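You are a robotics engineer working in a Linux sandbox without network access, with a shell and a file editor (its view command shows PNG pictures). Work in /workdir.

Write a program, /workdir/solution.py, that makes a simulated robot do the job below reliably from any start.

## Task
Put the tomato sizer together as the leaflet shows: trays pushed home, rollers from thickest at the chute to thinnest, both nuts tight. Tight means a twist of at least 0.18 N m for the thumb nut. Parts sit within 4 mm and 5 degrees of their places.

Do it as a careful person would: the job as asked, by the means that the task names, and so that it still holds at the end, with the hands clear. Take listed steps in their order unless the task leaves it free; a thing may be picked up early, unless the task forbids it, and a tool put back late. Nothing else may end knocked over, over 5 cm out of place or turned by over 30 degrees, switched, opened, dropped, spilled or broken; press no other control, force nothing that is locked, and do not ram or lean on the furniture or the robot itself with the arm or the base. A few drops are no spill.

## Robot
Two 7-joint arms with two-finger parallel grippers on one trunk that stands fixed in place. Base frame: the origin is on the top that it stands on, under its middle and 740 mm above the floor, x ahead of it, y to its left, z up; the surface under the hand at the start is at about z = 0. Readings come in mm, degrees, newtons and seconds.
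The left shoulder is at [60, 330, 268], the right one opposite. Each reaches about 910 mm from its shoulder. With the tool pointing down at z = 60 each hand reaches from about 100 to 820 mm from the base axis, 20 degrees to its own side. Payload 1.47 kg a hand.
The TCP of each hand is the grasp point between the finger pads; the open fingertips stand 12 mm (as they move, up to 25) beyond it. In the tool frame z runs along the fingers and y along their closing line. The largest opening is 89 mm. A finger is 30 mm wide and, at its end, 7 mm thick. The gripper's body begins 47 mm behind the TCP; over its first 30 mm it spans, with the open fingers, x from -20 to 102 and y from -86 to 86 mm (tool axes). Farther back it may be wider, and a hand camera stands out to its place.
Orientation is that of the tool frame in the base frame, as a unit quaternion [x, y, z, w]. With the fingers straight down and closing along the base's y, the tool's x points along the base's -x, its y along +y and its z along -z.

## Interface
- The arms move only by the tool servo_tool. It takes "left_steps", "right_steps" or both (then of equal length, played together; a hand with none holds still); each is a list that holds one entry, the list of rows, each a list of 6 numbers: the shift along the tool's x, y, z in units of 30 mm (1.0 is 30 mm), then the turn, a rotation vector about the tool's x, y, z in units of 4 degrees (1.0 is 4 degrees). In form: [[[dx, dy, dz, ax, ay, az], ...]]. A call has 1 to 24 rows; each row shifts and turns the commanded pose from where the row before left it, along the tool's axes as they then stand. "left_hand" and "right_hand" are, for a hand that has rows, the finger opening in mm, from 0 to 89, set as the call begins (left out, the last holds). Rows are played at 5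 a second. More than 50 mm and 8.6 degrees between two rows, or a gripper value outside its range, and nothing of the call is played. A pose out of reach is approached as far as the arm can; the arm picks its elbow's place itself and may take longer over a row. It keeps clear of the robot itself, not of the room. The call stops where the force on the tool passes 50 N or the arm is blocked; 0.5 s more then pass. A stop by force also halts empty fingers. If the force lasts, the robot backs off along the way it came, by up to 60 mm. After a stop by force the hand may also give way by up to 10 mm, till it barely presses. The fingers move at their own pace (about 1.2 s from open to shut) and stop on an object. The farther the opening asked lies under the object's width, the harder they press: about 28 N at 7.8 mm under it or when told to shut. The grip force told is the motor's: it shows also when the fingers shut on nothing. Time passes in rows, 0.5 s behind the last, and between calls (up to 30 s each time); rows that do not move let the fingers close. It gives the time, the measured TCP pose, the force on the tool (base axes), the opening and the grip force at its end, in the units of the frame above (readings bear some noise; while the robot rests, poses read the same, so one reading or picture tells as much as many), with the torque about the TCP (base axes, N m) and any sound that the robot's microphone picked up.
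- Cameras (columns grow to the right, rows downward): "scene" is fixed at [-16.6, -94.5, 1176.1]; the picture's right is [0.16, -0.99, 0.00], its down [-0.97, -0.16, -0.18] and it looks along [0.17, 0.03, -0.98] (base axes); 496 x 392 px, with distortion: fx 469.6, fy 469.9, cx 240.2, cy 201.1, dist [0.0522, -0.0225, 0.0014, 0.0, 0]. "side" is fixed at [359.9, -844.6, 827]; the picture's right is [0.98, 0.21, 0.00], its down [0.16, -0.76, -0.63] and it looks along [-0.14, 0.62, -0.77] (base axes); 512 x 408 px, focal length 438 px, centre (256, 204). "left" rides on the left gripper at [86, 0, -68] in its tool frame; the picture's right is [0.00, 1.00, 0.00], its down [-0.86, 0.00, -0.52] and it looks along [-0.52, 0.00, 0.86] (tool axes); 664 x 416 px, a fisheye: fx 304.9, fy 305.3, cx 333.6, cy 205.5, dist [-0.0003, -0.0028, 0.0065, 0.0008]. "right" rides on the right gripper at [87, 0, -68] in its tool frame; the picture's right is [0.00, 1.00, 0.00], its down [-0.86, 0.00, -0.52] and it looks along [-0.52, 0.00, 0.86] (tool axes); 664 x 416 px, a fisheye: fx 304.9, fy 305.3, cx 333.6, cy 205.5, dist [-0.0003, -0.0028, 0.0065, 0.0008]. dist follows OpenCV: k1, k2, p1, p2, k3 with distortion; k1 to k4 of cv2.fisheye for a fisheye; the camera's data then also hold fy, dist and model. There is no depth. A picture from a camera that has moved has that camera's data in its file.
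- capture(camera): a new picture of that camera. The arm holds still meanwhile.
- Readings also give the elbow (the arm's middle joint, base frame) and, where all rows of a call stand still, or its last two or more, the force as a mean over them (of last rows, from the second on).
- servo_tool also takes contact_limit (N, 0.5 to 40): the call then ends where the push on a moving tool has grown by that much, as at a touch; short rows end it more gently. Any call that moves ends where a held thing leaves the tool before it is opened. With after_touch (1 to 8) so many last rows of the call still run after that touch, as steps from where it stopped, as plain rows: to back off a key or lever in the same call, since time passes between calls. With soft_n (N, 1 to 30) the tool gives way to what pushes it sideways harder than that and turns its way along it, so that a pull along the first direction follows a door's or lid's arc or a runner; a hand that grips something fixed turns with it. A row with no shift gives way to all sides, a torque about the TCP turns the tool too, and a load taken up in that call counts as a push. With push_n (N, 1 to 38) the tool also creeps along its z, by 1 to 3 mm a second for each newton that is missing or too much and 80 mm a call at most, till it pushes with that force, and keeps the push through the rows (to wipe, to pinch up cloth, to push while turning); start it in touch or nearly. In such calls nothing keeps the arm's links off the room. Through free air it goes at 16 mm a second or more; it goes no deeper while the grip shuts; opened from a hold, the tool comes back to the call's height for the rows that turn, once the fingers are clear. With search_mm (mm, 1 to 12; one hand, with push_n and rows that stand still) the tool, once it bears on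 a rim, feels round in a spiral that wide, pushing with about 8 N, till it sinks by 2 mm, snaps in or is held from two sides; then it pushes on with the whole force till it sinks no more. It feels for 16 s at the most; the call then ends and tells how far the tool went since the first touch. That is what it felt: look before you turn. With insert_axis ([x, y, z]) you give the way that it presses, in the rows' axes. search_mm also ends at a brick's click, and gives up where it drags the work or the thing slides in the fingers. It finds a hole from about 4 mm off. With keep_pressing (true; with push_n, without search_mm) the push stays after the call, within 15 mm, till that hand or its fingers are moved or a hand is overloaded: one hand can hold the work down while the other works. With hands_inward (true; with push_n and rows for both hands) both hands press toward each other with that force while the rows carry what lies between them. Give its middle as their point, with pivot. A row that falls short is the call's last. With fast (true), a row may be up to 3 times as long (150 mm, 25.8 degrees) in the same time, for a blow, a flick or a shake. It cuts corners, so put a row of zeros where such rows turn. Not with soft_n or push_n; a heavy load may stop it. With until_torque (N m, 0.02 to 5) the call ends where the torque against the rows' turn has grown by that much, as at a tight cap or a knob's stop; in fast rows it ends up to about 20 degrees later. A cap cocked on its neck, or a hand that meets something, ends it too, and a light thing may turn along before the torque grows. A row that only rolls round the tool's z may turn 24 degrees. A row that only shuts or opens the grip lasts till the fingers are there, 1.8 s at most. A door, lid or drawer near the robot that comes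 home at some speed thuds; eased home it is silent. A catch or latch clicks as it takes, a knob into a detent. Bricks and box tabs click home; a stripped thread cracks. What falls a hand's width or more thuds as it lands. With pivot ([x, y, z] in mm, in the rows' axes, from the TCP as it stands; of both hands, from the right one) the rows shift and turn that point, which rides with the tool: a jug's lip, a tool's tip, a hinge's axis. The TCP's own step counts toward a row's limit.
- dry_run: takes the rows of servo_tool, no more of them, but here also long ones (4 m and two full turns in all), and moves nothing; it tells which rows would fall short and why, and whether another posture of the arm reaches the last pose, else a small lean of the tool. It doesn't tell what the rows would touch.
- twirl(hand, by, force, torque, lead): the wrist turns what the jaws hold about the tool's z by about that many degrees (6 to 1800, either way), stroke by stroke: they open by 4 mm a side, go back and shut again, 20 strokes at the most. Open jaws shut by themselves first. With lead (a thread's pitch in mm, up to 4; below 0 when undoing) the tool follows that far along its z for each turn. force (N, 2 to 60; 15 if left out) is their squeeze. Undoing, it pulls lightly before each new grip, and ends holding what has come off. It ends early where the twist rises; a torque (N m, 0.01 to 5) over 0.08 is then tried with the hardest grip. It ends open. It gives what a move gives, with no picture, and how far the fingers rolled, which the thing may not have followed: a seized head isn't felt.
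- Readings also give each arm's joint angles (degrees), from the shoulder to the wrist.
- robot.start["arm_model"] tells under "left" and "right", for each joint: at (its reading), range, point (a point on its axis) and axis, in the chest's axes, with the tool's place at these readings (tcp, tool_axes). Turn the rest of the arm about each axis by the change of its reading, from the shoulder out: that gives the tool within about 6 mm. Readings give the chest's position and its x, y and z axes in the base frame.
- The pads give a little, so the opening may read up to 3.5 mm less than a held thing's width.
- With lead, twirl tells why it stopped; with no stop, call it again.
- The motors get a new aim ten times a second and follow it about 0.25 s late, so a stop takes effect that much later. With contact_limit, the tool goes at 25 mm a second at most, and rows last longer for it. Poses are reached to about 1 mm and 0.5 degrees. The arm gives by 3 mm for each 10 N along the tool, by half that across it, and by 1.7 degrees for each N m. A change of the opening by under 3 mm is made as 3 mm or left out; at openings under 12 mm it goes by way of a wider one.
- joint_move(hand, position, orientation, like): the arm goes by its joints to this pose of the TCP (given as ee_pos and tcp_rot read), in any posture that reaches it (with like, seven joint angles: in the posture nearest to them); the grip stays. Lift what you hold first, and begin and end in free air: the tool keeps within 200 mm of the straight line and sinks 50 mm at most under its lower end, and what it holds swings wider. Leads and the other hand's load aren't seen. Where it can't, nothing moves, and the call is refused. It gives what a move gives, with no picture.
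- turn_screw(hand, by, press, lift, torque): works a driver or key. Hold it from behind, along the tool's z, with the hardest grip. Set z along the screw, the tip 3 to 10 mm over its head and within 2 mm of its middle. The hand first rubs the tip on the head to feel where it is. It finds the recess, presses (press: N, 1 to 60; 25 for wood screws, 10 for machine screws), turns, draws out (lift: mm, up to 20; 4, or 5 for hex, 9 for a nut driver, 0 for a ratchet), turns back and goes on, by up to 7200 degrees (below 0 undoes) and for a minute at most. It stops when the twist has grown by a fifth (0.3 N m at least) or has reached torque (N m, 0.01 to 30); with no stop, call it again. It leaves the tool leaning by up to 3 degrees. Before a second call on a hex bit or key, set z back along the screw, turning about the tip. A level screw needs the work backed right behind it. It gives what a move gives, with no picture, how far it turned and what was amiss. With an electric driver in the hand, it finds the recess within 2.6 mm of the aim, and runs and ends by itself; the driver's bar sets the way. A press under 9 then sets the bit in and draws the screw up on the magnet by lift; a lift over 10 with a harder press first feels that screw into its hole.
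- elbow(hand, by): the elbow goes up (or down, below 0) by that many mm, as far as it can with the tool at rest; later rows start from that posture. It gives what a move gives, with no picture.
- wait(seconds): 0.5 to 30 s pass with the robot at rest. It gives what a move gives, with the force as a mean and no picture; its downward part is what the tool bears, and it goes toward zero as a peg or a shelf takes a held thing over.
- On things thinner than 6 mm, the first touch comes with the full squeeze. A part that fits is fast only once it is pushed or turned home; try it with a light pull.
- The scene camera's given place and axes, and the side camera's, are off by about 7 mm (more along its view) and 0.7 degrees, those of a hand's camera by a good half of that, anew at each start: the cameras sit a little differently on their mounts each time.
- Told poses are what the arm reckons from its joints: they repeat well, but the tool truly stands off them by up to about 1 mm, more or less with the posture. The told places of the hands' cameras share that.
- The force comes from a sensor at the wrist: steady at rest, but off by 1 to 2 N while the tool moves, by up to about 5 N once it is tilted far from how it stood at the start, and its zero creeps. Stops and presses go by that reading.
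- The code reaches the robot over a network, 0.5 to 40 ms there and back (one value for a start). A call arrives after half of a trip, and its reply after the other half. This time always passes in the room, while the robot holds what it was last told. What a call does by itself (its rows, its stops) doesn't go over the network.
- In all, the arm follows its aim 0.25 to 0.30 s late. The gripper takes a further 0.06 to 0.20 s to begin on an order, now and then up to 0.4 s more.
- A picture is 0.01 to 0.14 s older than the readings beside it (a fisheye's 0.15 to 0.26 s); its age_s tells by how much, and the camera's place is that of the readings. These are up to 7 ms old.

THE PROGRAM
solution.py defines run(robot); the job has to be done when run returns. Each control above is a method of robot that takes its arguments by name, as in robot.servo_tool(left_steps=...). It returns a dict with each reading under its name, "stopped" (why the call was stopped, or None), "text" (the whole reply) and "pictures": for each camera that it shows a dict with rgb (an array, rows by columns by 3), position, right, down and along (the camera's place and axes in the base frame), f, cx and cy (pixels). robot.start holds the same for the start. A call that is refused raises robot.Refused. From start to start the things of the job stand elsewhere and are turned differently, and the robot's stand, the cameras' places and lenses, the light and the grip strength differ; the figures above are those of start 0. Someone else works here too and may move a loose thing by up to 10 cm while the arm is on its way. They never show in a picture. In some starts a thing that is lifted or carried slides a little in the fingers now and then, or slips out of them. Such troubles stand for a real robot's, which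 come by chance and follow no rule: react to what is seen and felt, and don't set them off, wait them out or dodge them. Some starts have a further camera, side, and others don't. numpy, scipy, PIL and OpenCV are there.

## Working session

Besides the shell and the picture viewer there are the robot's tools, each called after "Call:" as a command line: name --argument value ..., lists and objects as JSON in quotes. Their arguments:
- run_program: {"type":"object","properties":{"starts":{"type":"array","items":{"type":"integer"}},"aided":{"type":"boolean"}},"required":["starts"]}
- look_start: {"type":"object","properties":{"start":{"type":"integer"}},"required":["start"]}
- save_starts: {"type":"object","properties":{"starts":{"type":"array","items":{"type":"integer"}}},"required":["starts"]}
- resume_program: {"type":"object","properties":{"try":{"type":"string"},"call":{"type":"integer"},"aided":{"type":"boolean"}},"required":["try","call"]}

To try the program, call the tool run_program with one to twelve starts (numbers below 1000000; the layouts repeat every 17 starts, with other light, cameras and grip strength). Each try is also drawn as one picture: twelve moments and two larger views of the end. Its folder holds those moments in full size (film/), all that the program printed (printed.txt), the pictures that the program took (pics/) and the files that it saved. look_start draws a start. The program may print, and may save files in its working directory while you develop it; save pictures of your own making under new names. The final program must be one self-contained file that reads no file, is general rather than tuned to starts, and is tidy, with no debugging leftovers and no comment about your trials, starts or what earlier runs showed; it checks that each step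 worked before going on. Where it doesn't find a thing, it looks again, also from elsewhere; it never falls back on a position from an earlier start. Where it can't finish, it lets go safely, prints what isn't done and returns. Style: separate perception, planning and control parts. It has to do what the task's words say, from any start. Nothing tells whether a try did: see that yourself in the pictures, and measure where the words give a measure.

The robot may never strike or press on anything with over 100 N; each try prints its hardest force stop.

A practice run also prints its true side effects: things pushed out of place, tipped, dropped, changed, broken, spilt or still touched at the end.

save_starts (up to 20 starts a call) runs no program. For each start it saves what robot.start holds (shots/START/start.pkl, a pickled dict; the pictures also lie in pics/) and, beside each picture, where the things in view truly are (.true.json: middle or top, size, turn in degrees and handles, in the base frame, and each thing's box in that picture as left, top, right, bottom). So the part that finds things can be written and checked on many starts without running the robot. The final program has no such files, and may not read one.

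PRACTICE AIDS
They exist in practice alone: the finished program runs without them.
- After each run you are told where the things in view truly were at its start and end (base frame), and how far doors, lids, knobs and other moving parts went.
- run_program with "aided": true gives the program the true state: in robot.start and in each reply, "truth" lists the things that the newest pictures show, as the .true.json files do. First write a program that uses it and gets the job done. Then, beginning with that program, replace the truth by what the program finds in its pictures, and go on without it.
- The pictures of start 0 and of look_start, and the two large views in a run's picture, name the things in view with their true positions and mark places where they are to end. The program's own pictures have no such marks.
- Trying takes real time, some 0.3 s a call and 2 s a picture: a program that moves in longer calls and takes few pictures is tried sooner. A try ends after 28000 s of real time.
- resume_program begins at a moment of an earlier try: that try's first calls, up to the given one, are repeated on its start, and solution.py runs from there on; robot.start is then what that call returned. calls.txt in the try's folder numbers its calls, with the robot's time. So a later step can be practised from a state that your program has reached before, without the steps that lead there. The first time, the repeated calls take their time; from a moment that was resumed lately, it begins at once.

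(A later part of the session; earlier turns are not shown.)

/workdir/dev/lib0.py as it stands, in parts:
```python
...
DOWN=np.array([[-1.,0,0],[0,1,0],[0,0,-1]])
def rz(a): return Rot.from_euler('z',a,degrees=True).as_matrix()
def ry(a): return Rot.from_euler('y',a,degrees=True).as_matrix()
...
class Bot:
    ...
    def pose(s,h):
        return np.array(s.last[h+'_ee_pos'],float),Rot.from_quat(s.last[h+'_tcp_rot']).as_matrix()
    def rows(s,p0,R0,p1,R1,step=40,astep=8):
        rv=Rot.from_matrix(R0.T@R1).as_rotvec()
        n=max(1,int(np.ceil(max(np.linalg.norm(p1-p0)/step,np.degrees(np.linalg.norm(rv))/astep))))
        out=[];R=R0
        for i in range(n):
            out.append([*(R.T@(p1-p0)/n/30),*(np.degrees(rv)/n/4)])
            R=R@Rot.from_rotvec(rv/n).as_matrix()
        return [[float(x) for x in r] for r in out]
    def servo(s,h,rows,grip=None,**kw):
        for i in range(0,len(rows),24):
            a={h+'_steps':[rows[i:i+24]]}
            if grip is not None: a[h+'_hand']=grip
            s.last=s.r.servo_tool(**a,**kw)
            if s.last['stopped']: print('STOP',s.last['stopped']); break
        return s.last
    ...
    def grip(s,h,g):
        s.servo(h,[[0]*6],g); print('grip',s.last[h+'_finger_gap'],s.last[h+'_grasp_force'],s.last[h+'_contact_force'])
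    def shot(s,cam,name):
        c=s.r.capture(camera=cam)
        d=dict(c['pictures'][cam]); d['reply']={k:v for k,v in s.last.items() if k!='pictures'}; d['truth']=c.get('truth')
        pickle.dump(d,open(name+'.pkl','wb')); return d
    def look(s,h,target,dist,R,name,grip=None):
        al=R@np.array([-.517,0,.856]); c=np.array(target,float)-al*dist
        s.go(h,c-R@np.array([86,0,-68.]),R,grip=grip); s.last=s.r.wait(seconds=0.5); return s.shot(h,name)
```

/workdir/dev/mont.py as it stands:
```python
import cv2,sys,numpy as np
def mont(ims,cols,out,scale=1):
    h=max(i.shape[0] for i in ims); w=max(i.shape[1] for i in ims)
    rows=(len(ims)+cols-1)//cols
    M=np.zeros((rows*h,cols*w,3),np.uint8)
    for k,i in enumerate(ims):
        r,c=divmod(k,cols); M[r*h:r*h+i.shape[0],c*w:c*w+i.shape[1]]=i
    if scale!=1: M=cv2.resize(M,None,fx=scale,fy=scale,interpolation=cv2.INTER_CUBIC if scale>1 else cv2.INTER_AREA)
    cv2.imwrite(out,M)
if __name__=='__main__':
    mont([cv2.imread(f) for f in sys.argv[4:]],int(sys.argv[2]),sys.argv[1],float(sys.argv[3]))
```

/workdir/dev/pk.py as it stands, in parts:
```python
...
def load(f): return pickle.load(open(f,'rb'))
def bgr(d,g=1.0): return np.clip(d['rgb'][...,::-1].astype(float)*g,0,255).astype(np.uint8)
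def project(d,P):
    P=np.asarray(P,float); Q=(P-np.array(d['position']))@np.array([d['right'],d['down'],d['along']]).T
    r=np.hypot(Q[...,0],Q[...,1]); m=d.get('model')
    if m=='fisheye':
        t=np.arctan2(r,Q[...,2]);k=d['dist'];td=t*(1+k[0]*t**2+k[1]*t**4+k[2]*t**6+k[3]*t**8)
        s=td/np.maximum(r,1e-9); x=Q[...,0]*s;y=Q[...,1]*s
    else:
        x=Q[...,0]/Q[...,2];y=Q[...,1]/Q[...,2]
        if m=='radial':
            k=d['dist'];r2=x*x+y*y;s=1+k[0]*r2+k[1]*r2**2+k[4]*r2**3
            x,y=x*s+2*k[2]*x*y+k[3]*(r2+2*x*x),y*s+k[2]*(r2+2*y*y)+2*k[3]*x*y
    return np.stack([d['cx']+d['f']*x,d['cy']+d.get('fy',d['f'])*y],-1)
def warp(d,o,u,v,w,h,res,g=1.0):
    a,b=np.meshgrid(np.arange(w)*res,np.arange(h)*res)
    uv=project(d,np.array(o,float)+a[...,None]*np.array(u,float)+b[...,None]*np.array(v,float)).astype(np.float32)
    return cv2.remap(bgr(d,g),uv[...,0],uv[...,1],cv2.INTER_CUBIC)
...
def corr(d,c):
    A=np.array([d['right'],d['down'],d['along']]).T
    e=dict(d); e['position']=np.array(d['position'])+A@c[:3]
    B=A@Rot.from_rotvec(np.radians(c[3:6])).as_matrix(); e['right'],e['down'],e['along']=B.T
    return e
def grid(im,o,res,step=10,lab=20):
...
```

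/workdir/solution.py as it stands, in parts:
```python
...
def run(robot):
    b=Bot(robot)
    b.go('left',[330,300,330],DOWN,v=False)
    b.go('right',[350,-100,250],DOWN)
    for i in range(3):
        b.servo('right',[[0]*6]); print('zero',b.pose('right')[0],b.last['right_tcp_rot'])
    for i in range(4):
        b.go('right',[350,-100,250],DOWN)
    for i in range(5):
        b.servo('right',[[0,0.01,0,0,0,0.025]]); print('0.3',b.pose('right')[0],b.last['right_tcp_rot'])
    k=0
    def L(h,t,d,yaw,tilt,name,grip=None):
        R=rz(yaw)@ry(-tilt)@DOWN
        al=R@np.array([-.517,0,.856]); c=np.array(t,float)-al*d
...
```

View /workdir/v/a.png

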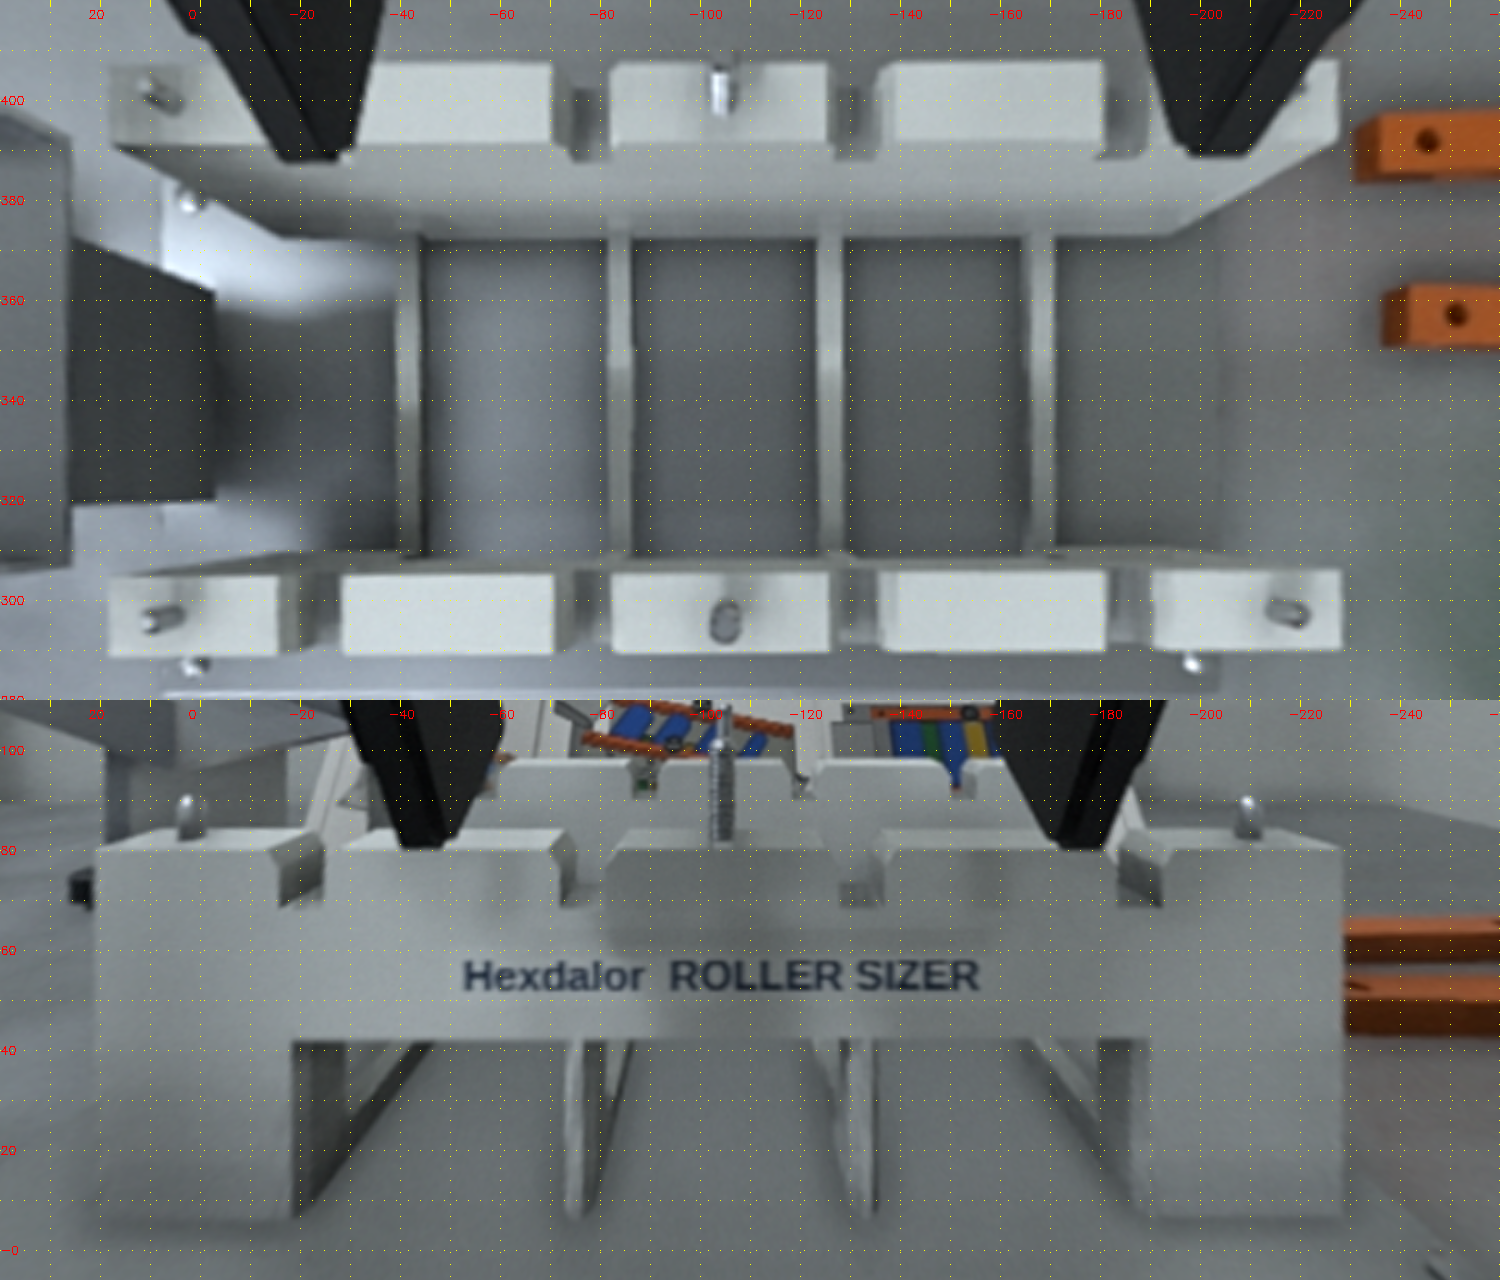

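```bash
cd /workdir; cat > dev/fitdims.py <<'E'
import sys; sys.path.insert(0,'dev')
from pk import *
from scipy.optimize import least_squares
from scipy.ndimage import map_coordinates
np.set_printoptions(precision=2,suppress=True,linewidth=200)
P0=dict(x=348,y=-104.7,yaw=0.3,xi=43,xo=59,H=80,L=125,pitch=56,nw=4.3,ch=7,nb=69,zp=6,zo=42,yo=84,rw=2,rh=20,px=85,py=148,cz=77)
names=list(P0)
def model(p):
    S=[];B=[]
    g=lambda k:p[names.index(k)]
    xi,xo,H,L,pi,nw,ch,nb,zp,zo,yo,rw,rh,px,py,cz=p[3:]
    N=[-1.5*pi,-.5*pi,.5*pi,1.5*pi]
    for s in(-1,1):
        a,b=s*xi,s*xo
        e=[-L]+[n+k*ch for n in N for k in(-1,1)]+[L]
        for i in range(5):
            y0,y1=e[2*i],e[2*i+1]
            S+=[((a,y0,H),(a,y1,H),6),((b,y0,H),(b,y1,H),6),((a,y0,H),(b,y0,H),3),((a,y1,H),(b,y1,H),3)]
            B.append(((min(a,b),y0,nb),(max(a,b),y1,H)))
        for n in N:
            S+=[((x,n-nw,nb),(x,n+nw,nb),1) for x in(a,b)]
            S+=[((x,n+k*nw,nb),(x,n+k*nw,cz),1) for x in(a,b) for k in(-1,1)]
        for x in(a,b):
            S+=[((x,k*L,zp),(x,k*L,H),8) for k in(-1,1)]
        if s>0:
            B.append(((xi,-L,zp),(xo,L,nb))); S+=[((x,-L,zp),(x,L,zp),20) for x in(a,b)]
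        else:
            B+=[((-xo,-L,zo),(-xi,L,nb)),((-xo,-L,zp),(-xi,-yo,zo)),((-xo,yo,zp),(-xi,L,zo))]
            for x in(a,b):
                S+=[((x,-yo,zo),(x,yo,zo),20)]+[((x,k*yo,zp),(x,k*yo,zo),5) for k in(-1,1)]+[((x,k*yo,zp),(x,k*L,zp),5) for k in(-1,1)]
    for n in N:
        S+=[((-xi,n+k*rw,rh),(xi,n+k*rw,rh),10) for k in(-1,1)]
        B.append(((-xi,n-rw,zp),(xi,n+rw,rh)))
    S+=[((k*px,-py,zp),(k*px,py,zp),20) for k in(-1,1)]+[((-px,k*py,zp),(px,k*py,zp),12) for k in(-1,1)]
    B+=[((-42,128,95),(42,176,133)),((-30,135,6),(30,145,100))]
    pts=[];tan=[]
    for a,b,n in S:
        a=np.array(a,float);b=np.array(b,float);t=(np.arange(n)+1)/(n+1)
        pts+=list(a+t[:,None]*(b-a));tan+=[(b-a)/np.linalg.norm(b-a)]*n
    R=Rot.from_euler('z',p[2],degrees=True).as_matrix();o=np.array([p[0],p[1],0])
    return np.array(pts),np.array(tan),np.array(B),R,o
def vis(c,pts,B):
    d=pts-c; d=np.where(abs(d)<1e-9,1e-9,d)
    t0=((B[:,0]+.3)[None]-c)/d[:,None];t1=((B[:,1]-.3)[None]-c)/d[:,None]
    lo=np.minimum(t0,t1).max(-1);hi=np.maximum(t0,t1).min(-1)
    return ~((lo<hi)&(lo<1)&(hi>0)).any(1)
if __name__=='__main__':
    D=[(load(f'runs/004_start0/fr{i}.pkl'),0) for i in range(17) if i!=12]+[(load(f'runs/004_start0/fl{i}.pkl'),1) for i in range(5)]
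    for d,h in D:
        g=d['rgb'].astype(np.float32).mean(2); d['g']=cv2.GaussianBlur(g,(0,0),.7); d['dark']=cv2.dilate((d['g']<30).astype(np.uint8),np.ones((9,9)))
    n=len(P0);x=np.r_[list(P0.values()),np.load('dev/c0.npy'),np.zeros(6),0];x0=x.copy()
    def cam(d,h,x):
        e=corr(d,x[n+6*h:n+6*h+6]);e['f']=d['f']*(1+x[-1]/100);e['fy']=d['fy']*(1+x[-1]/100);return e
    for rng in(7,6,5,4,3,2.5,2,2):
        pts,tan,B,R,o=model(x[:n]);M=[]
        for d,h in D:
            e=cam(d,h,x);W=pts@R.T+o;uv=project(e,W);t=project(e,W+tan@R.T)-uv;t/=np.linalg.norm(t,axis=1)[:,None];nn=t[:,::-1]*[1,-1]
            ok=vis(R.T@(e['position']-o),pts,B)&(uv[:,0]>20)&(uv[:,0]<644)&(uv[:,1]>8)&(uv[:,1]<408)
            i=np.where(ok)[0];i=i[d['dark'][uv[i,1].astype(int),uv[i,0].astype(int)]==0]
            s=np.arange(-rng-1,rng+1.01,.25)
            pr=sum(map_coordinates(d['g'],(uv[i,None]+s[None,:,None]*nn[i,None]+k*t[i,None]).transpose(2,0,1)[::-1],order=3) for k in(-1,0,1))/3
            G=abs(pr[:,4:]-pr[:,:-4]);s=s[2:-2];j=(G*np.exp(-s**2/2/rng**2)).argmax(1);j=np.clip(j,1,len(s)-2);a=np.arange(len(i))
            good=(G[a,j]>3)&(j>1)&(j<len(s)-2)
            M.append((i[good],(uv[i]+s[j][:,None]*nn[i])[good],nn[i][good],np.minimum(G[a,j][good]/10,1)))
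        def res(x):
            pts,tan,B,R,o=model(x[:n]);W=pts@R.T+o
            return np.concatenate([((project(cam(d,h,x),W[i])-q)*nn).sum(1)*w for (d,h),(i,q,nn,w) in zip(D,M)]+[(x-x0)*.05])
        r=least_squares(res,x,loss='cauchy',f_scale=rng/4,max_nfev=8);x=r.x
        print(rng,len(r.fun),np.median(abs(r.fun)),x[n:])
    print({k:round(float(v),2) for k,v in zip(names,x)});np.save('dev/cal0.npy',x[n:n+12].reshape(2,6))
    ims=[]
    for k in(0,5,9,13):
        d,h=D[k];e=cam(d,h,x);im=cv2.resize(bgr(d,1.3),None,fx=2,fy=2,interpolation=cv2.INTER_CUBIC)
        for p in project(e,pts[vis(R.T@(e['position']-o),pts,B)]@R.T+o): cv2.circle(im,tuple(((p*2+.5)*16).astype(int)),16,(0,0,255),-1,shift=4)
        ims.append(im[:700,200:-200][::-1,::-1])
    mont(ims,2,'v/a.png',.9)
    for d,h in D: print(d['reply']['right_joint angles'] if h==0 else d['reply']['left_joint angles'],d['reply']['right_tcp_rot'])
E
time python3 dev/fitdims.py
```

```text
7 7680 0.7438748095794909 [ 3.52 -0.89  1.49  0.19  0.22  0.11 -3.17 -1.04 -7.61 -0.65  0.45 -0.26 -0.44]
6 7693 0.7120828825936641 [ 3.59 -0.74  1.75  0.21  0.19  0.1  -3.97 -1.23 -8.68 -0.76  0.55 -0.4  -0.51]
5 7644 0.6586624293970016 [ 3.59 -0.64  2.34  0.26  0.19  0.09 -3.96 -1.59 -7.95 -0.81  0.56 -0.39 -0.66]
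4 7619 0.5270805931215647 [ 3.74 -0.67  2.24  0.27  0.17  0.1  -4.12 -1.85 -8.13 -0.84  0.58 -0.36 -0.61]
3 7175 0.4599822873924856 [ 3.9  -0.7   2.27  0.27  0.13  0.08 -4.42 -1.93 -8.09 -0.84  0.64 -0.34 -0.62]
2.5 7456 0.4087920242524078 [ 4.01 -0.75  2.22  0.28  0.11  0.1  -4.63 -1.97 -8.19 -0.83  0.69 -0.31 -0.61]
2 7215 0.3121884125269213 [ 4.05 -0.83  2.48  0.27  0.1   0.07 -4.96 -2.1  -7.88 -0.85  0.75 -0.32 -0.65]
2 7291 0.2905340683183336 [ 4.06 -0.83  2.61  0.27  0.1   0.07 -4.93 -2.17 -7.72 -0.86  0.74 -0.32 -0.67]
{'x': 349.16, 'y': -104.92, 'yaw': 0.09, 'xi': 43.69, 'xo': 59.84, 'H': 79.68, 'L': 124.53, 'pitch': 55.79, 'nw': 5.85, 'ch': 6.7, 'nb': 67.84, 'zp': 4.96, 'zo': 41.98, 'yo': 85.6, 'rw': 0.0, 'rh': 12.65, 'px': 83.57, 'py': 139.9, 'cz': 82.13}
[61.7, -25.6, -19.4, 145.1, -9.7, 59.6, -130.7] [0.003, 1.0, -0.001, 0.0]
[61.2, 6.3, -34.0, 119.3, 14.5, 78.7, -159.5] [-0.004, 0.976, -0.002, -0.216]
[68.9, -6.2, -23.2, 137.5, -3.3, 47.9, -132.0] [0.0, 1.0, 0.002, 0.002]
[59.5, -25.9, -31.7, 152.5, -17.1, 51.4, -138.5] [0.001, 1.0, -0.001, -0.001]
[72.9, -31.1, -33.2, 146.0, -18.7, 61.9, -172.3] [-0.382, 0.924, 0.0, 0.001]
[136.8, -101.6, -54.3, 136.0, -71.1, 122.6, -175.5] [0.708, -0.706, -0.001, -0.001]
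[161.1, -81.0, -67.1, 114.1, -66.3, 131.3, -167.6] [-0.69, 0.69, -0.154, -0.154]
[172.5, -104.6, -48.3, 118.0, -79.7, 154.7, -175.2] [0.784, -0.592, 0.143, 0.12]
[139.8, -87.6, -60.6, 134.2, -66.7, 108.9, -36.5] [0.383, 0.924, -0.001, 0.0]
[138.8, -80.5, -64.1, 130.3, -65.7, 103.0, 3.9] [0.707, 0.708, 0.0, 0.003]
[109.2, -101.4, -63.4, 148.2, -67.7, 88.8, -10.5] [0.691, 0.689, 0.153, -0.156]
[115.9, -74.0, -56.1, 143.7, -63.4, 84.1, 41.3] [0.916, 0.379, 0.124, -0.049]
[146.1, -68.2, -56.9, 120.9, -53.2, 104.0, -21.3] [0.503, 0.864, 0.0, -0.002]
[132.4, -79.3, -67.7, 168.0, -92.2, 99.5, -59.9] [-0.002, 0.965, 0.002, 0.261]
[149.1, -73.1, -73.1, 156.9, -92.1, 99.1, -53.4] [-0.001, 0.966, 0.0, 0.26]
[110.9, -90.0, -62.1, 179.1, -90.8, 100.4, -72.7] [-0.001, 0.965, -0.001, 0.261]
[169.5, -43.2, -88.2, 107.2, -44.1, 78.8, -87.2] [0.001, 1.0, -0.002, -0.003]
[162.5, -52.7, -79.8, 110.9, -51.8, 85.2, -129.8] [0.001, 1.0, -0.002, -0.003]
[156.9, -64.3, -71.0, 111.8, -58.9, 96.4, -175.0] [0.001, 1.0, -0.002, -0.003]
[175.1, -44.6, -92.4, 100.9, -45.3, 80.3, -60.5] [0.001, 1.0, -0.002, -0.003]
[166.4, -35.3, -96.0, 107.1, -35.4, 63.0, -8.9] [0.001, 1.0, -0.002, -0.003]
real	0m9.767s
user	0m14.506s
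sys	0m0.226s
```

View /workdir/v/a.png

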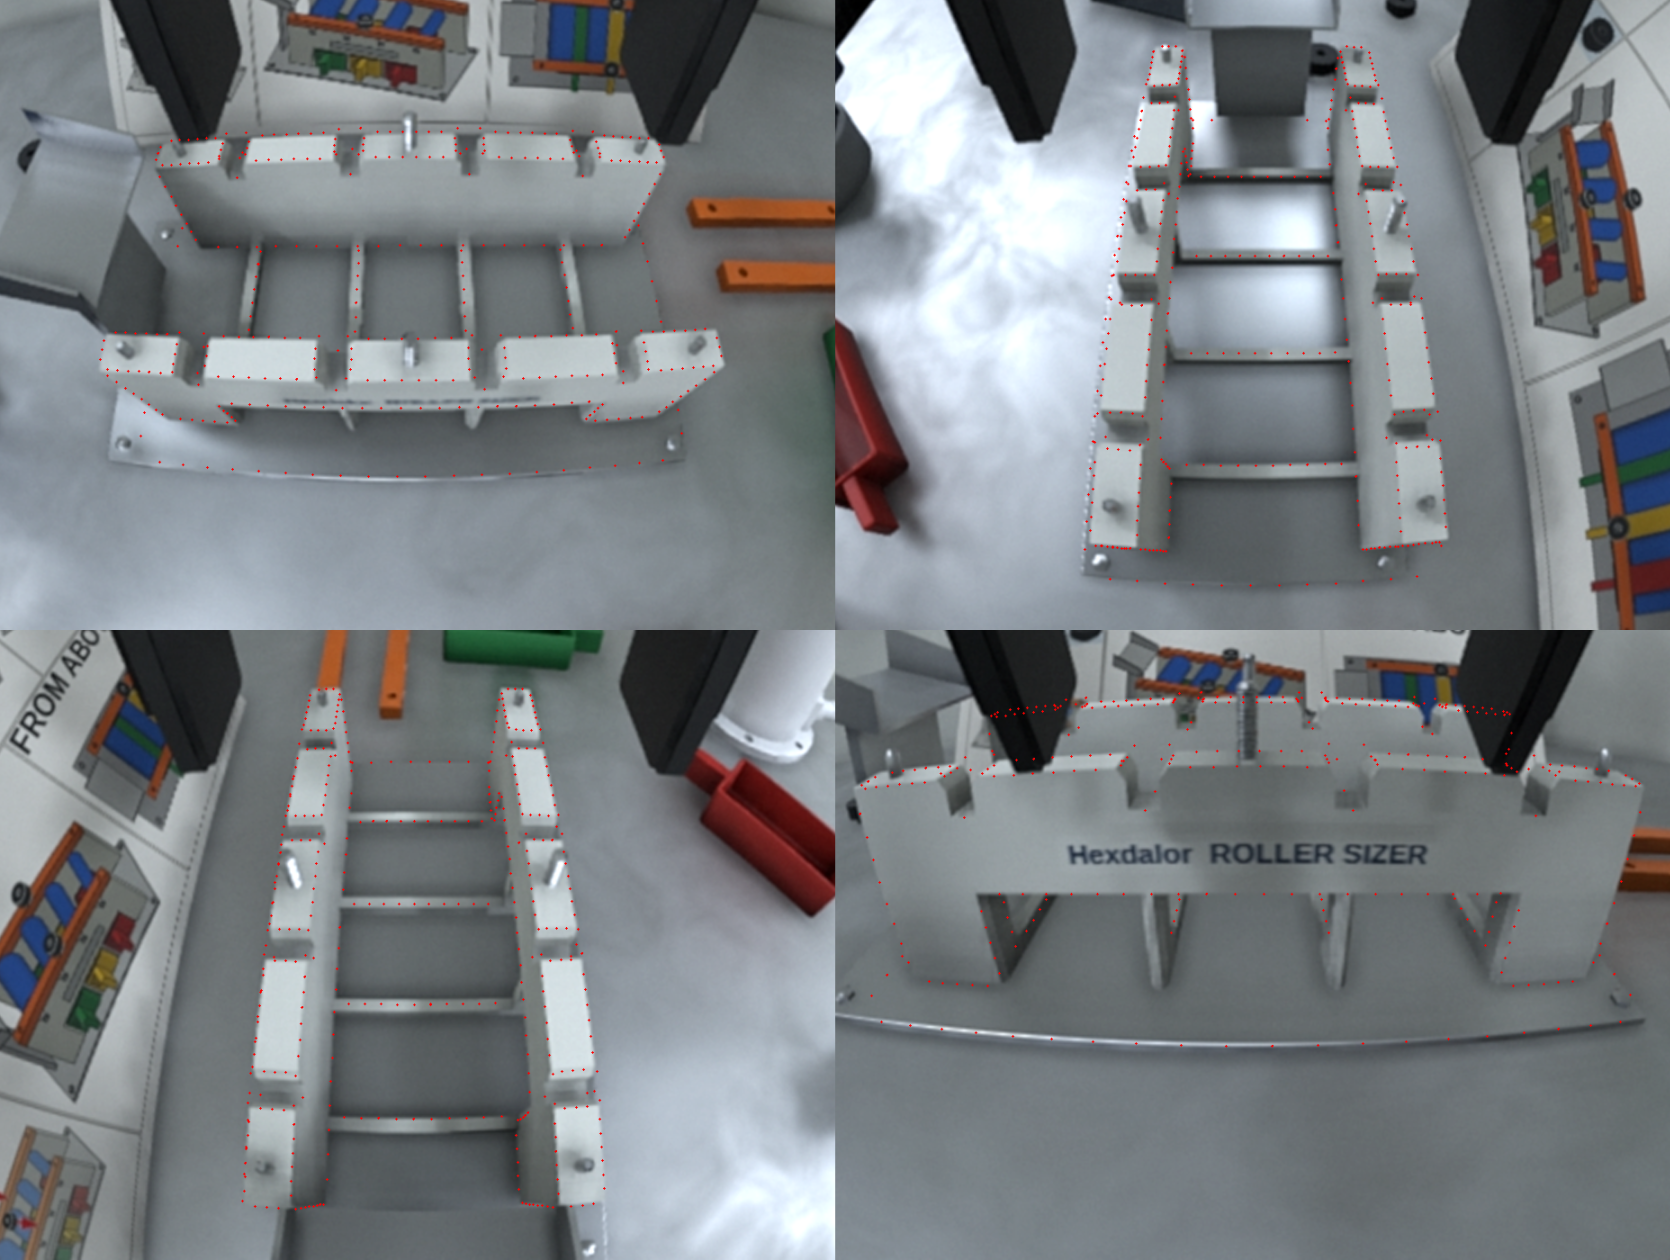

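```bash
cd /workdir; cat > dev/fitdims.py <<'E'
import sys; sys.path.insert(0,'dev')
from pk import *
from scipy.optimize import least_squares
from scipy.ndimage import map_coordinates
np.set_printoptions(precision=2,suppress=True,linewidth=200)
P0=dict(x=348.8,y=-104.9,yaw=0.1,xi=44,xo=60,H=80,L=125,pitch=56,nw=4.3,ch=7,nb=69,zp=6,zo=42,yo=86,rw=2.5,rh=16,px=85,py=148,cz=77)
names=list(P0)
def model(p):
    S=[];B=[];X=np.eye(3);O=np.zeros(3)
    xi,xo,H,L,pi,nw,ch,nb,zp,zo,yo,rw,rh,px,py,cz=p[3:]
    N=[-1.5*pi,-.5*pi,.5*pi,1.5*pi]
    for s in(-1,1):
        a,b=s*xi,s*xo
        e=[-L]+[n+k*ch for n in N for k in(-1,1)]+[L]
        for i in range(5):
            y0,y1=e[2*i],e[2*i+1]
            S+=[((a,y0,H),(a,y1,H),6,s*X[0]),((b,y0,H),(b,y1,H),6,-s*X[0]),((a,y0,H),(b,y0,H),3,X[1]),((a,y1,H),(b,y1,H),3,-X[1])]
            B.append(((min(a,b),y0,nb),(max(a,b),y1,H)))
        for n in N:
            S+=[((x,n-nw,nb),(x,n+nw,nb),1,O) for x in(a,b)]
            S+=[((x,n+k*nw,nb),(x,n+k*nw,cz),1,O) for x in(a,b) for k in(-1,1)]
        for x in(a,b):
            S+=[((x,k*L,zp),(x,k*L,H),8,O) for k in(-1,1)]
        if s>0:
            B.append(((xi,-L,zp),(xo,L,nb))); S+=[((x,-L,zp),(x,L,zp),20,X[2]) for x in(a,b)]
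        else:
            B+=[((-xo,-L,zo),(-xi,L,nb)),((-xo,-L,zp),(-xi,-yo,zo)),((-xo,yo,zp),(-xi,L,zo))]
            for x in(b,):
                S+=[((x,-yo,zo),(x,yo,zo),20,X[2])]+[((x,k*yo,zp),(x,k*yo,zo),5,k*X[1]) for k in(-1,1)]+[((x,k*yo,zp),(x,k*L,zp),5,X[2]) for k in(-1,1)]
    for n in N:
        S+=[((-xi,n+k*rw,rh),(xi,n+k*rw,rh),10,-k*X[1]) for k in(-1,1)]
        B.append(((-xi,n-rw,zp),(xi,n+rw,rh)))
    B+=[((-42,128,95),(42,176,133)),((-30,135,6),(30,145,100))]
    pts=[];tan=[];br=[]
    for a,b,n,w in S:
        a=np.array(a,float);b=np.array(b,float);t=(np.arange(n)+1)/(n+1)
        pts+=list(a+t[:,None]*(b-a));tan+=[(b-a)/np.linalg.norm(b-a)]*n;br+=[w]*n
    R=Rot.from_euler('z',p[2],degrees=True).as_matrix();o=np.array([p[0],p[1],0])
    return np.array(pts),np.array(tan),np.array(B),R,o,np.array(br)
def vis(c,pts,B):
    d=pts-c; d=np.where(abs(d)<1e-9,1e-9,d)
    t0=((B[:,0]+.3)[None]-c)/d[:,None];t1=((B[:,1]-.3)[None]-c)/d[:,None]
    lo=np.minimum(t0,t1).max(-1);hi=np.maximum(t0,t1).min(-1)
    return ~((lo<hi)&(lo<1)&(hi>0)).any(1)
if __name__=='__main__':
    D=[(load(f'runs/004_start0/fr{i}.pkl'),0) for i in range(17) if i!=12]+[(load(f'runs/004_start0/fl{i}.pkl'),1) for i in range(5)]
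    for d,h in D:
        g=d['rgb'].astype(np.float32).mean(2); d['g']=cv2.GaussianBlur(g,(0,0),.7); d['dark']=cv2.dilate((d['g']<30).astype(np.uint8),np.ones((9,9)))
    n=len(P0);x=np.r_[list(P0.values()),4,-.8,1.5,.2,.1,.1,np.zeros(6),0,np.zeros(len(D)*6)];x0=x.copy();x0[n:n+12]=0
    pw=np.r_[np.full(n,.1),[.3,.3,.3,3,3,3]*2,100,[4,4,4,25,25,25]*len(D)]
    def cam(k,x):
        d,h=D[k];return corr(d,x[n+6*h:n+6*h+6]+x[n+13+6*k:n+19+6*k])
    for rng in(9,7,6,5,4,3,2.5,2,2):
        pts,tan,B,R,o,br=model(x[:n]);M=[]
        for k,(d,h) in enumerate(D):
            e=cam(k,x);W=pts@R.T+o;uv=project(e,W);t=project(e,W+tan@R.T)-uv;t/=np.linalg.norm(t,axis=1)[:,None];nn=t[:,::-1]*[1,-1]
            pol=np.sign(np.round(((project(e,W+br@R.T)-uv)*nn).sum(1),6))
            ok=vis(R.T@(e['position']-o),pts,B)&(uv[:,0]>20)&(uv[:,0]<644)&(uv[:,1]>8)&(uv[:,1]<408)
            if rng>3: ok&=pol!=0
            i=np.where(ok)[0];i=i[d['dark'][uv[i,1].astype(int),uv[i,0].astype(int)]==0]
            s=np.arange(-rng-1,rng+1.01,.125)
            pr=sum(map_coordinates(d['g'],(uv[i,None]+s[None,:,None]*nn[i,None]+k*t[i,None]).transpose(2,0,1)[::-1],order=3) for k in(-1,0,1))/3
            G=pr[:,8:]-pr[:,:-8];G=np.where(pol[i,None]==0,abs(G),G*pol[i,None]);s=s[4:-4];j=(G*np.exp(-s**2/8/rng**2)).argmax(1);a=np.arange(len(i))
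            good=(G[a,j]>3)&(j>1)&(j<len(s)-2)
            M.append((i[good],(uv[i]+s[j][:,None]*nn[i])[good],nn[i][good],np.minimum(G[a,j][good]/10,1)))
        def res(x):
            pts,tan,B,R,o,br=model(x[:n]);W=pts@R.T+o
            return np.concatenate([((project(cam(k,x),W[i])-q)*nn).sum(1)*w for k,(i,q,nn,w) in enumerate(M)])
        for it in range(2):
            r=res(x);J=np.array([(res(x+1e-3*e)-r)/1e-3 for e in np.eye(len(x))]).T;w=1/(1+(r/(rng/4))**2)
            x=x-np.linalg.solve(J.T@(J*w[:,None])+np.diag(pw**2),J.T@(w*r)+pw**2*(x-x0))
        print(rng,len(r),np.median(abs(r)).round(3),x[n:n+13])
    print({k:round(float(v),2) for k,v in zip(names,x)});np.save('dev/cal0.npy',x[n:n+12].reshape(2,6));print(x[n+13:].reshape(-1,6))
E
time python3 dev/fitdims.py; python3 - <<'E'
import sys; sys.path.insert(0,'dev')
from pk import *
ims=[np.clip(255*(load(f'runs/004_start0/{n}.pkl')['rgb'][200:,60:360,::-1]/255.)**.5,0,255).astype(np.uint8) for n in ('nut1','g1')]
mont(ims,2,'v/a.png',3)
E
```

```text
9 5364 0.487 [ 3.62 -2.53  0.59 -0.13  0.2   0.04 -3.72 -1.19 -8.83 -0.77  0.56 -0.38  0.  ]
7 5346 0.344 [  3.7   -2.4    0.1   -0.13   0.17   0.06  -4.6   -1.48 -10.15  -0.87   0.68  -0.32   0.  ]
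6 5334 0.321 [  3.78  -2.34  -0.04  -0.12   0.15   0.06  -4.62  -1.39 -10.38  -0.86   0.68  -0.31   0.  ]
5 5292 0.27 [  3.88  -2.28  -0.02  -0.11   0.13   0.07  -4.44  -1.27 -10.42  -0.83   0.64  -0.31   0.  ]
4 5232 0.251 [  4.01  -2.23   0.2   -0.09   0.1    0.08  -4.17  -1.15 -10.19  -0.8    0.58  -0.31   0.  ]
3 6437 0.264 [  4.11  -2.2    0.33  -0.08   0.07   0.08  -4.06  -0.94 -10.05  -0.75   0.56  -0.32   0.  ]
2.5 6367 0.244 [ 4.18 -2.15  0.47 -0.06  0.06  0.09 -3.85 -0.84 -9.87 -0.72  0.52 -0.32  0.  ]
2 6283 0.222 [ 4.25 -2.09  0.55 -0.04  0.04  0.09 -3.69 -0.76 -9.74 -0.69  0.48 -0.32  0.  ]
2 6242 0.217 [ 4.25 -2.07  0.63 -0.03  0.04  0.09 -3.59 -0.73 -9.65 -0.68  0.47 -0.33  0.  ]
{'x': 349.45, 'y': -105.05, 'yaw': 0.08, 'xi': 43.84, 'xo': 60.07, 'H': 79.13, 'L': 124.71, 'pitch': 57.54, 'nw': 4.21, 'ch': 6.35, 'nb': 67.42, 'zp': 6.06, 'zo': 41.12, 'yo': 85.72, 'rw': 3.17, 'rh': 14.14, 'px': 85.0, 'py': 148.0, 'cz': 76.58}
[[ 0.22  0.51  0.01 -0.06  0.03  0.04]
 [ 0.07  0.47 -0.12 -0.05  0.01  0.03]
 [-0.15  0.54 -0.07 -0.05 -0.03  0.04]
 [ 0.19  0.57 -0.02 -0.05  0.01  0.06]
 [ 0.    0.37 -0.1  -0.06  0.    0.03]
 [-0.   -0.18 -0.13  0.01  0.01 -0.01]
 [-0.16 -0.35 -0.07  0.04 -0.02 -0.02]
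 [-0.04 -0.33 -0.08  0.04  0.   -0.04]
 [-0.15 -0.11  0.19  0.01 -0.02 -0.02]
 [ 0.26  0.09  0.11 -0.01  0.03 -0.  ]
 [ 0.24 -0.3  -0.05  0.04  0.03 -0.03]
 [ 0.31 -0.38 -0.05  0.05  0.03 -0.  ]
 [-0.06  0.01  0.11 -0.   -0.01 -0.01]
 [-0.28 -0.39  0.12  0.03 -0.03 -0.02]
 [-0.38 -0.16  0.05  0.02 -0.04 -0.03]
 [-0.05 -0.36  0.09  0.03 -0.01 -0.  ]
 [ 0.16 -0.46 -0.19  0.06  0.02  0.  ]
 [-0.51 -0.46 -0.08  0.06 -0.07 -0.01]
 [-0.83  0.24  0.13 -0.03 -0.11 -0.01]
 [ 0.61 -0.1  -0.06  0.01  0.08  0.01]
 [ 0.55  0.77  0.14 -0.11  0.07  0.  ]]
real	0m12.573s
user	0m14.369s
sys	0m0.134s
```

View /workdir/v/a.png

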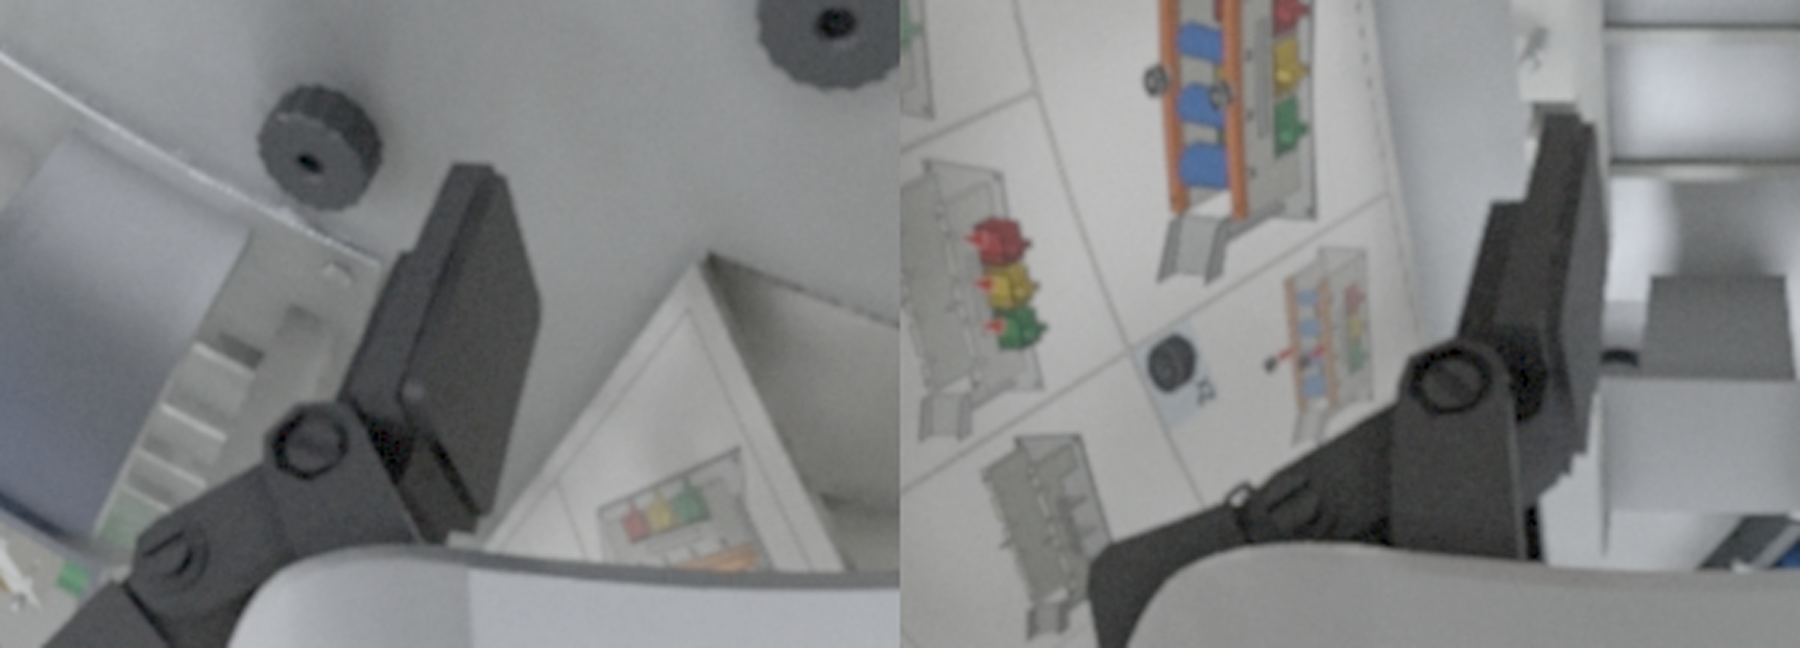

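```bash
cd /workdir; python3 - <<'E'
s=open('dev/fitdims.py').read()
s=s.replace("px=85,py=148","px=29,py=87").replace("rw=2.5,rh=16","rw=3,rh=14")
s=s.replace("""    for n in N:
        S+=[((-xi,n+k*rw""","""    for n in (-py,-px,px,py):
        S+=[((-xi,n+k*rw""").replace("4,-.8,1.5,.2,.1,.1,np.zeros(6)","4,-1.5,1,.1,.1,.1,-3,-1,-9,-.7,.4,-.3").replace("in(9,7,6,5,4,3,2.5,2,2)","in(4,4,3,2.5,2,2,2,1.5)").replace(";print(x[n+13:].reshape(-1,6))",";print(x[n+13:].reshape(-1,6).std(0))")
open('dev/fitdims.py','w').write(s)
E
python3 dev/fitdims.py | tail -3; python3 - <<'E'
import sys; sys.path.insert(0,'dev')
from pk import *
np.set_printoptions(precision=2,suppress=True)
cal=np.load('dev/cal0.npy')
def tool(d,h):
    # camera in the tool frame, from the reading
    r=d['reply'];R=Rot.from_quat(r[h+'_tcp_rot']).as_matrix();p=np.array(r[h+'_ee_pos'])
    return R.T@(np.array(d['position'])-p),R.T@np.array([d['right'],d['down'],d['along']]).T
for h,ns in(('right',[f'fr{i}' for i in range(17)]),('left',[f'rack{i}' for i in range(8)]+[f'fl{i}' for i in range(5)])):
    T=[tool(load(f'runs/004_start0/{n}.pkl'),h) for n in ns]
    print(h,np.mean([t[0] for t in T],0),np.std([t[0] for t in T],0),Rot.from_matrix(np.mean([t[1] for t in T],0)).as_euler('xyz',degrees=True))
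ims=[]
for h,n,c in(('right','tr2',cal[0]),('left','nut1',cal[1])):
    d=load(f'runs/004_start0/{n}.pkl');T=[tool(load(f'runs/004_start0/{n}.pkl'),h)];p,A=T[0];d=dict(d,position=p,right=A[:,0],down=A[:,1],along=A[:,2]);d=corr(d,c)
    d['rgb']=(255*(d['rgb']/255.)**.5).astype(np.uint8)
    for s in(-1,1):
        ims.append(grid(warp(d,[-25,s*44.4,-35],[1,0,0],[0,0,1],450,600,.1),[(-25,1),(-35,1)],.1,5,10))
    for s in(-1,1):
        ims.append(grid(warp(d,[15,s*30,-35],[0,s,0],[0,0,1],450,600,.1),[(30,1),(-35,1)],.1,5,10))
mont(ims,4,'v/a.png',.85)
for s in range(0,17,4):
    d=load(f'shots/{s}/start.pkl')
    for h in('left','right'): print(s,h,tool(dict(d['pictures'][h],reply=d),h)[0],d['pictures'][h]['cx'],d['pictures'][h]['dist'])
E
```

```text
1.5 6412 0.128 [ 4.06 -2.16  1.19  0.01  0.07  0.08 -3.58 -0.48 -9.08 -0.56  0.47 -0.35  0.  ]
{'x': 349.35, 'y': -105.04, 'yaw': 0.1, 'xi': 43.76, 'xo': 59.93, 'H': 78.93, 'L': 124.68, 'pitch': 55.85, 'nw': 4.53, 'ch': 6.83, 'nb': 67.1, 'zp': 5.83, 'zo': 40.95, 'yo': 85.66, 'rw': 3.16, 'rh': 12.62, 'px': 28.92, 'py': 86.84, 'cz': 76.91}
[0.34 0.38 0.11 0.04 0.04 0.02]
right [ 86.83  -0.15 -68.09] [0.37 0.41 0.17] [-31.15  -0.01  90.  ]
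left [ 86.52  -0.14 -67.99] [0.23 0.16 0.15] [-31.13  -0.04  90.01]
0 left [ 86.5   -0.17 -67.9 ] 333.6 [-0.   -0.    0.01  0.  ]
0 right [ 87.1   -0.09 -67.9 ] 333.6 [-0.   -0.    0.01  0.  ]
4 left [ 86.96   0.04 -68.17] 333.6 [-0.   -0.    0.01  0.  ]
4 right [ 86.24   0.59 -68.13] 333.6 [-0.   -0.    0.01  0.  ]
8 left [ 86.6    0.13 -68.  ] 333.6 [-0.   -0.    0.01  0.  ]
8 right [ 86.66   0.8  -68.27] 333.6 [-0.   -0.    0.01  0.  ]
12 left [ 86.3   0.1 -68.1] 333.6 [-0.   -0.    0.01  0.  ]
12 right [ 86.53  -0.41 -67.53] 333.6 [-0.   -0.    0.01  0.  ]
16 left [ 86.56  -0.17 -67.87] 333.6 [-0.   -0.    0.01  0.  ]
16 right [ 87.16  -0.06 -68.07] 333.6 [-0.   -0.    0.01  0.  ]
```

View /workdir/v/a.png

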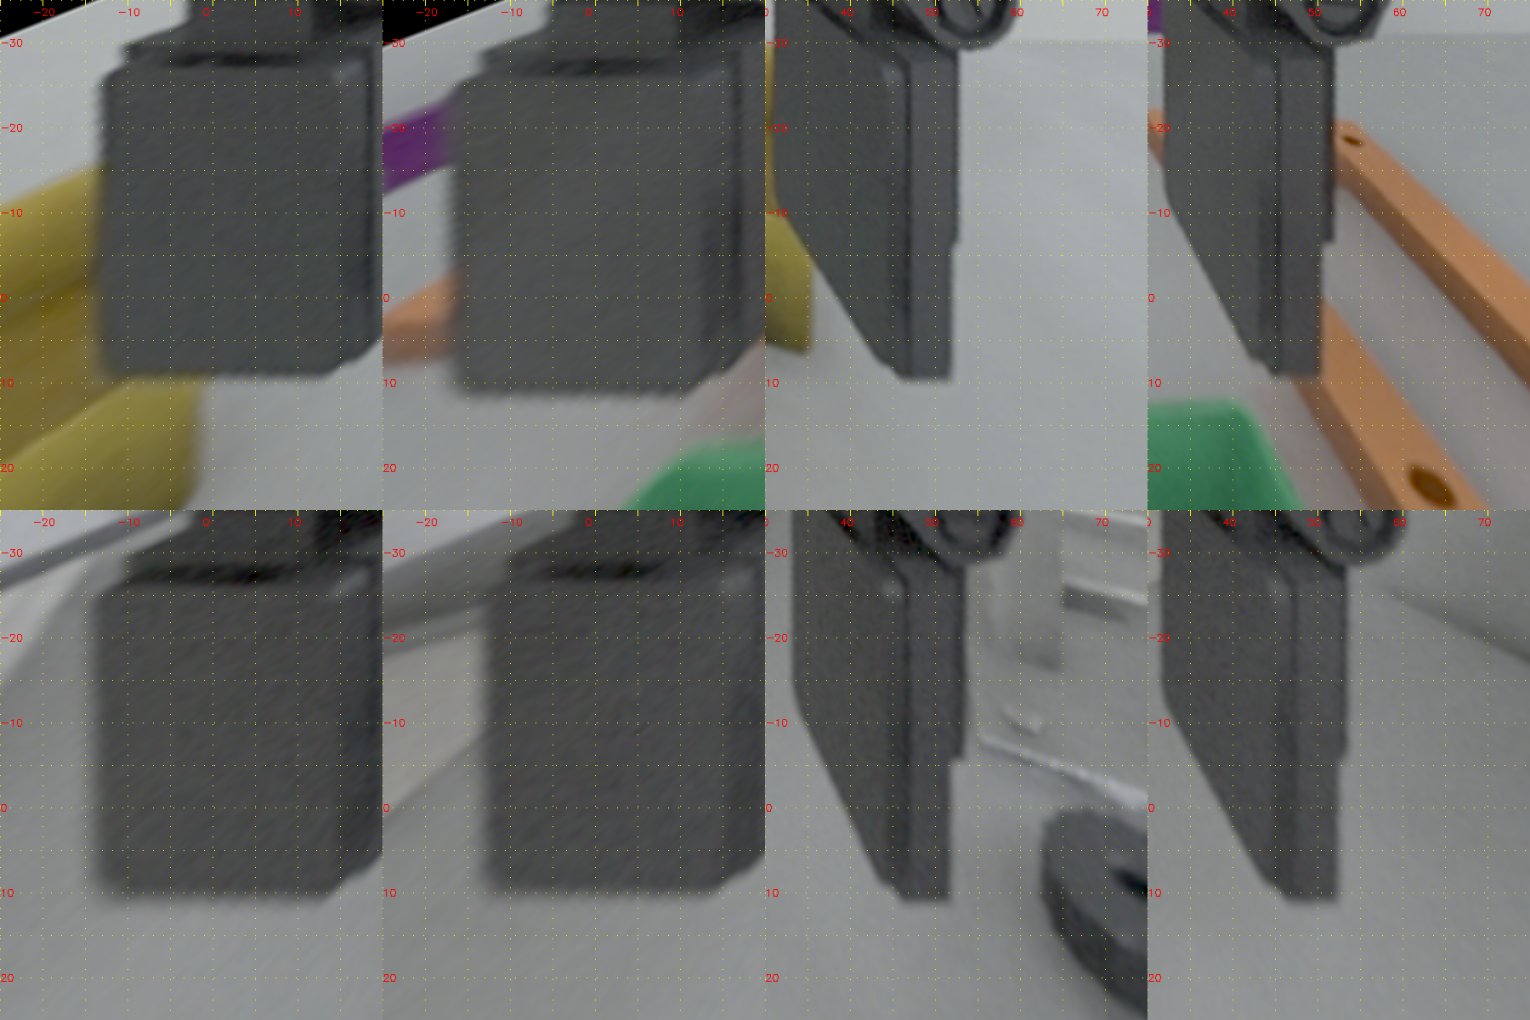

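```bash
cd /workdir; cat >> dev/lib0.py <<'E'
class Bot2(Bot):
    def __init__(s,robot):
        super().__init__(robot); s.cmd={h:s.pose(h) for h in('left','right')}
    def go(s,h,p,R=None,grip=None,step=40,astep=8,v=True,tag='',**kw):
        p0,R0=s.cmd[h]; p=np.array(p,float)
        if R is None: R=R0
        s.servo(h,s.rows(p0,R0,p,R,step,astep),grip,**kw)
        p1,R1=s.pose(h); s.cmd[h]=(p,R)
        if s.last['stopped'] or 'push_n' in kw or 'soft_n' in kw: s.cmd[h]=(p1,R1)
        if v: print(tag,'t',s.last['time'],'at',p1,'err',p1-p,np.degrees(Rot.from_matrix(R1@R.T).as_rotvec()),'F',s.last[h+'_contact_force'],s.last[h+'_ft_torque'],'gap',s.last[h+'_finger_gap'])
    def extra(s):
        std=('time','left_','right_','chest')
        return [l for l in s.last['text'].split('\n') if not l.startswith(std)]
E
cat dev/lib0.py > solution.py; cat >> solution.py <<'E'
def run(robot):
    b=Bot2(robot);h='right'
    b.go('left',[330,300,330],DOWN,v=False)
    p,R=b.pose(h)
    for tgt,yaw in(([85,-229,40],-48),([85,-229,40],-228),([1000,-229,40],0),([30,-60,40],-90),([180,-330,40],0)):
        r=robot.dry_run(right_steps=[b.rows(p,R,np.array(tgt,float),rz(yaw)@DOWN,200,45)])
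        print({k:v for k,v in r.items() if k not in('pictures','text')},r['text'])
    b.go(h,[230,-100,60],DOWN)
    for g in(89,60,40,28,10,0):
        b.go(h,[230,-100,33],grip=g,v=False);b.servo(h,[[0]*6]*3)
        b.go(h,[230,-100,0],step=2,contact_limit=3,tag=f'touch {g}')
    print(b.extra())
    b.servo(h,[[0]*6]*3);print(b.pose(h)[0],b.last['right_contact_force'])
    b.go(h,b.pose(h)[0]+[0,0,-2]);b.go(h,b.cmd[h][0]+[0,0,-2]);b.go(h,b.cmd[h][0]+[0,0,-2]);b.go(h,b.cmd[h][0]+[0,0,26])
    b.go(h,[230,-100,120],grip=40)
    R=rz(-3)@DOWN
    b.go(h,[210,-384.3,120],R);print(b.last['right_joint angles'])
    b.go(h,[210,-384.3,70]);b.shot(h,'t0')
    b.go(h,[210,-384.3,34],step=10);b.shot(h,'t1');b.grip(h,0);b.shot(h,'t2');b.shot('side','s2')
    b.go(h,[210,-384.3,120]);b.shot(h,'t3')
    b.go(h,[160,-47,120],DOWN);b.go(h,[160,-47,41],DOWN,step=20);b.shot(h,'t4');b.shot('side','s4')
    for x in(175,185,195,215,245,265,275,280):
        b.go(h,[x,-47,41],step=4,contact_limit=12,tag='in')
    b.shot(h,'t5');b.shot('side','s5');print(b.extra())
    b.grip(h,30);b.go(h,[250,-47,41]);b.go(h,[250,-47,150],grip=89);b.look(h,[330,-47,40],200,ry(20)@DOWN,'t6')
E
```

```text
(no output)
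```

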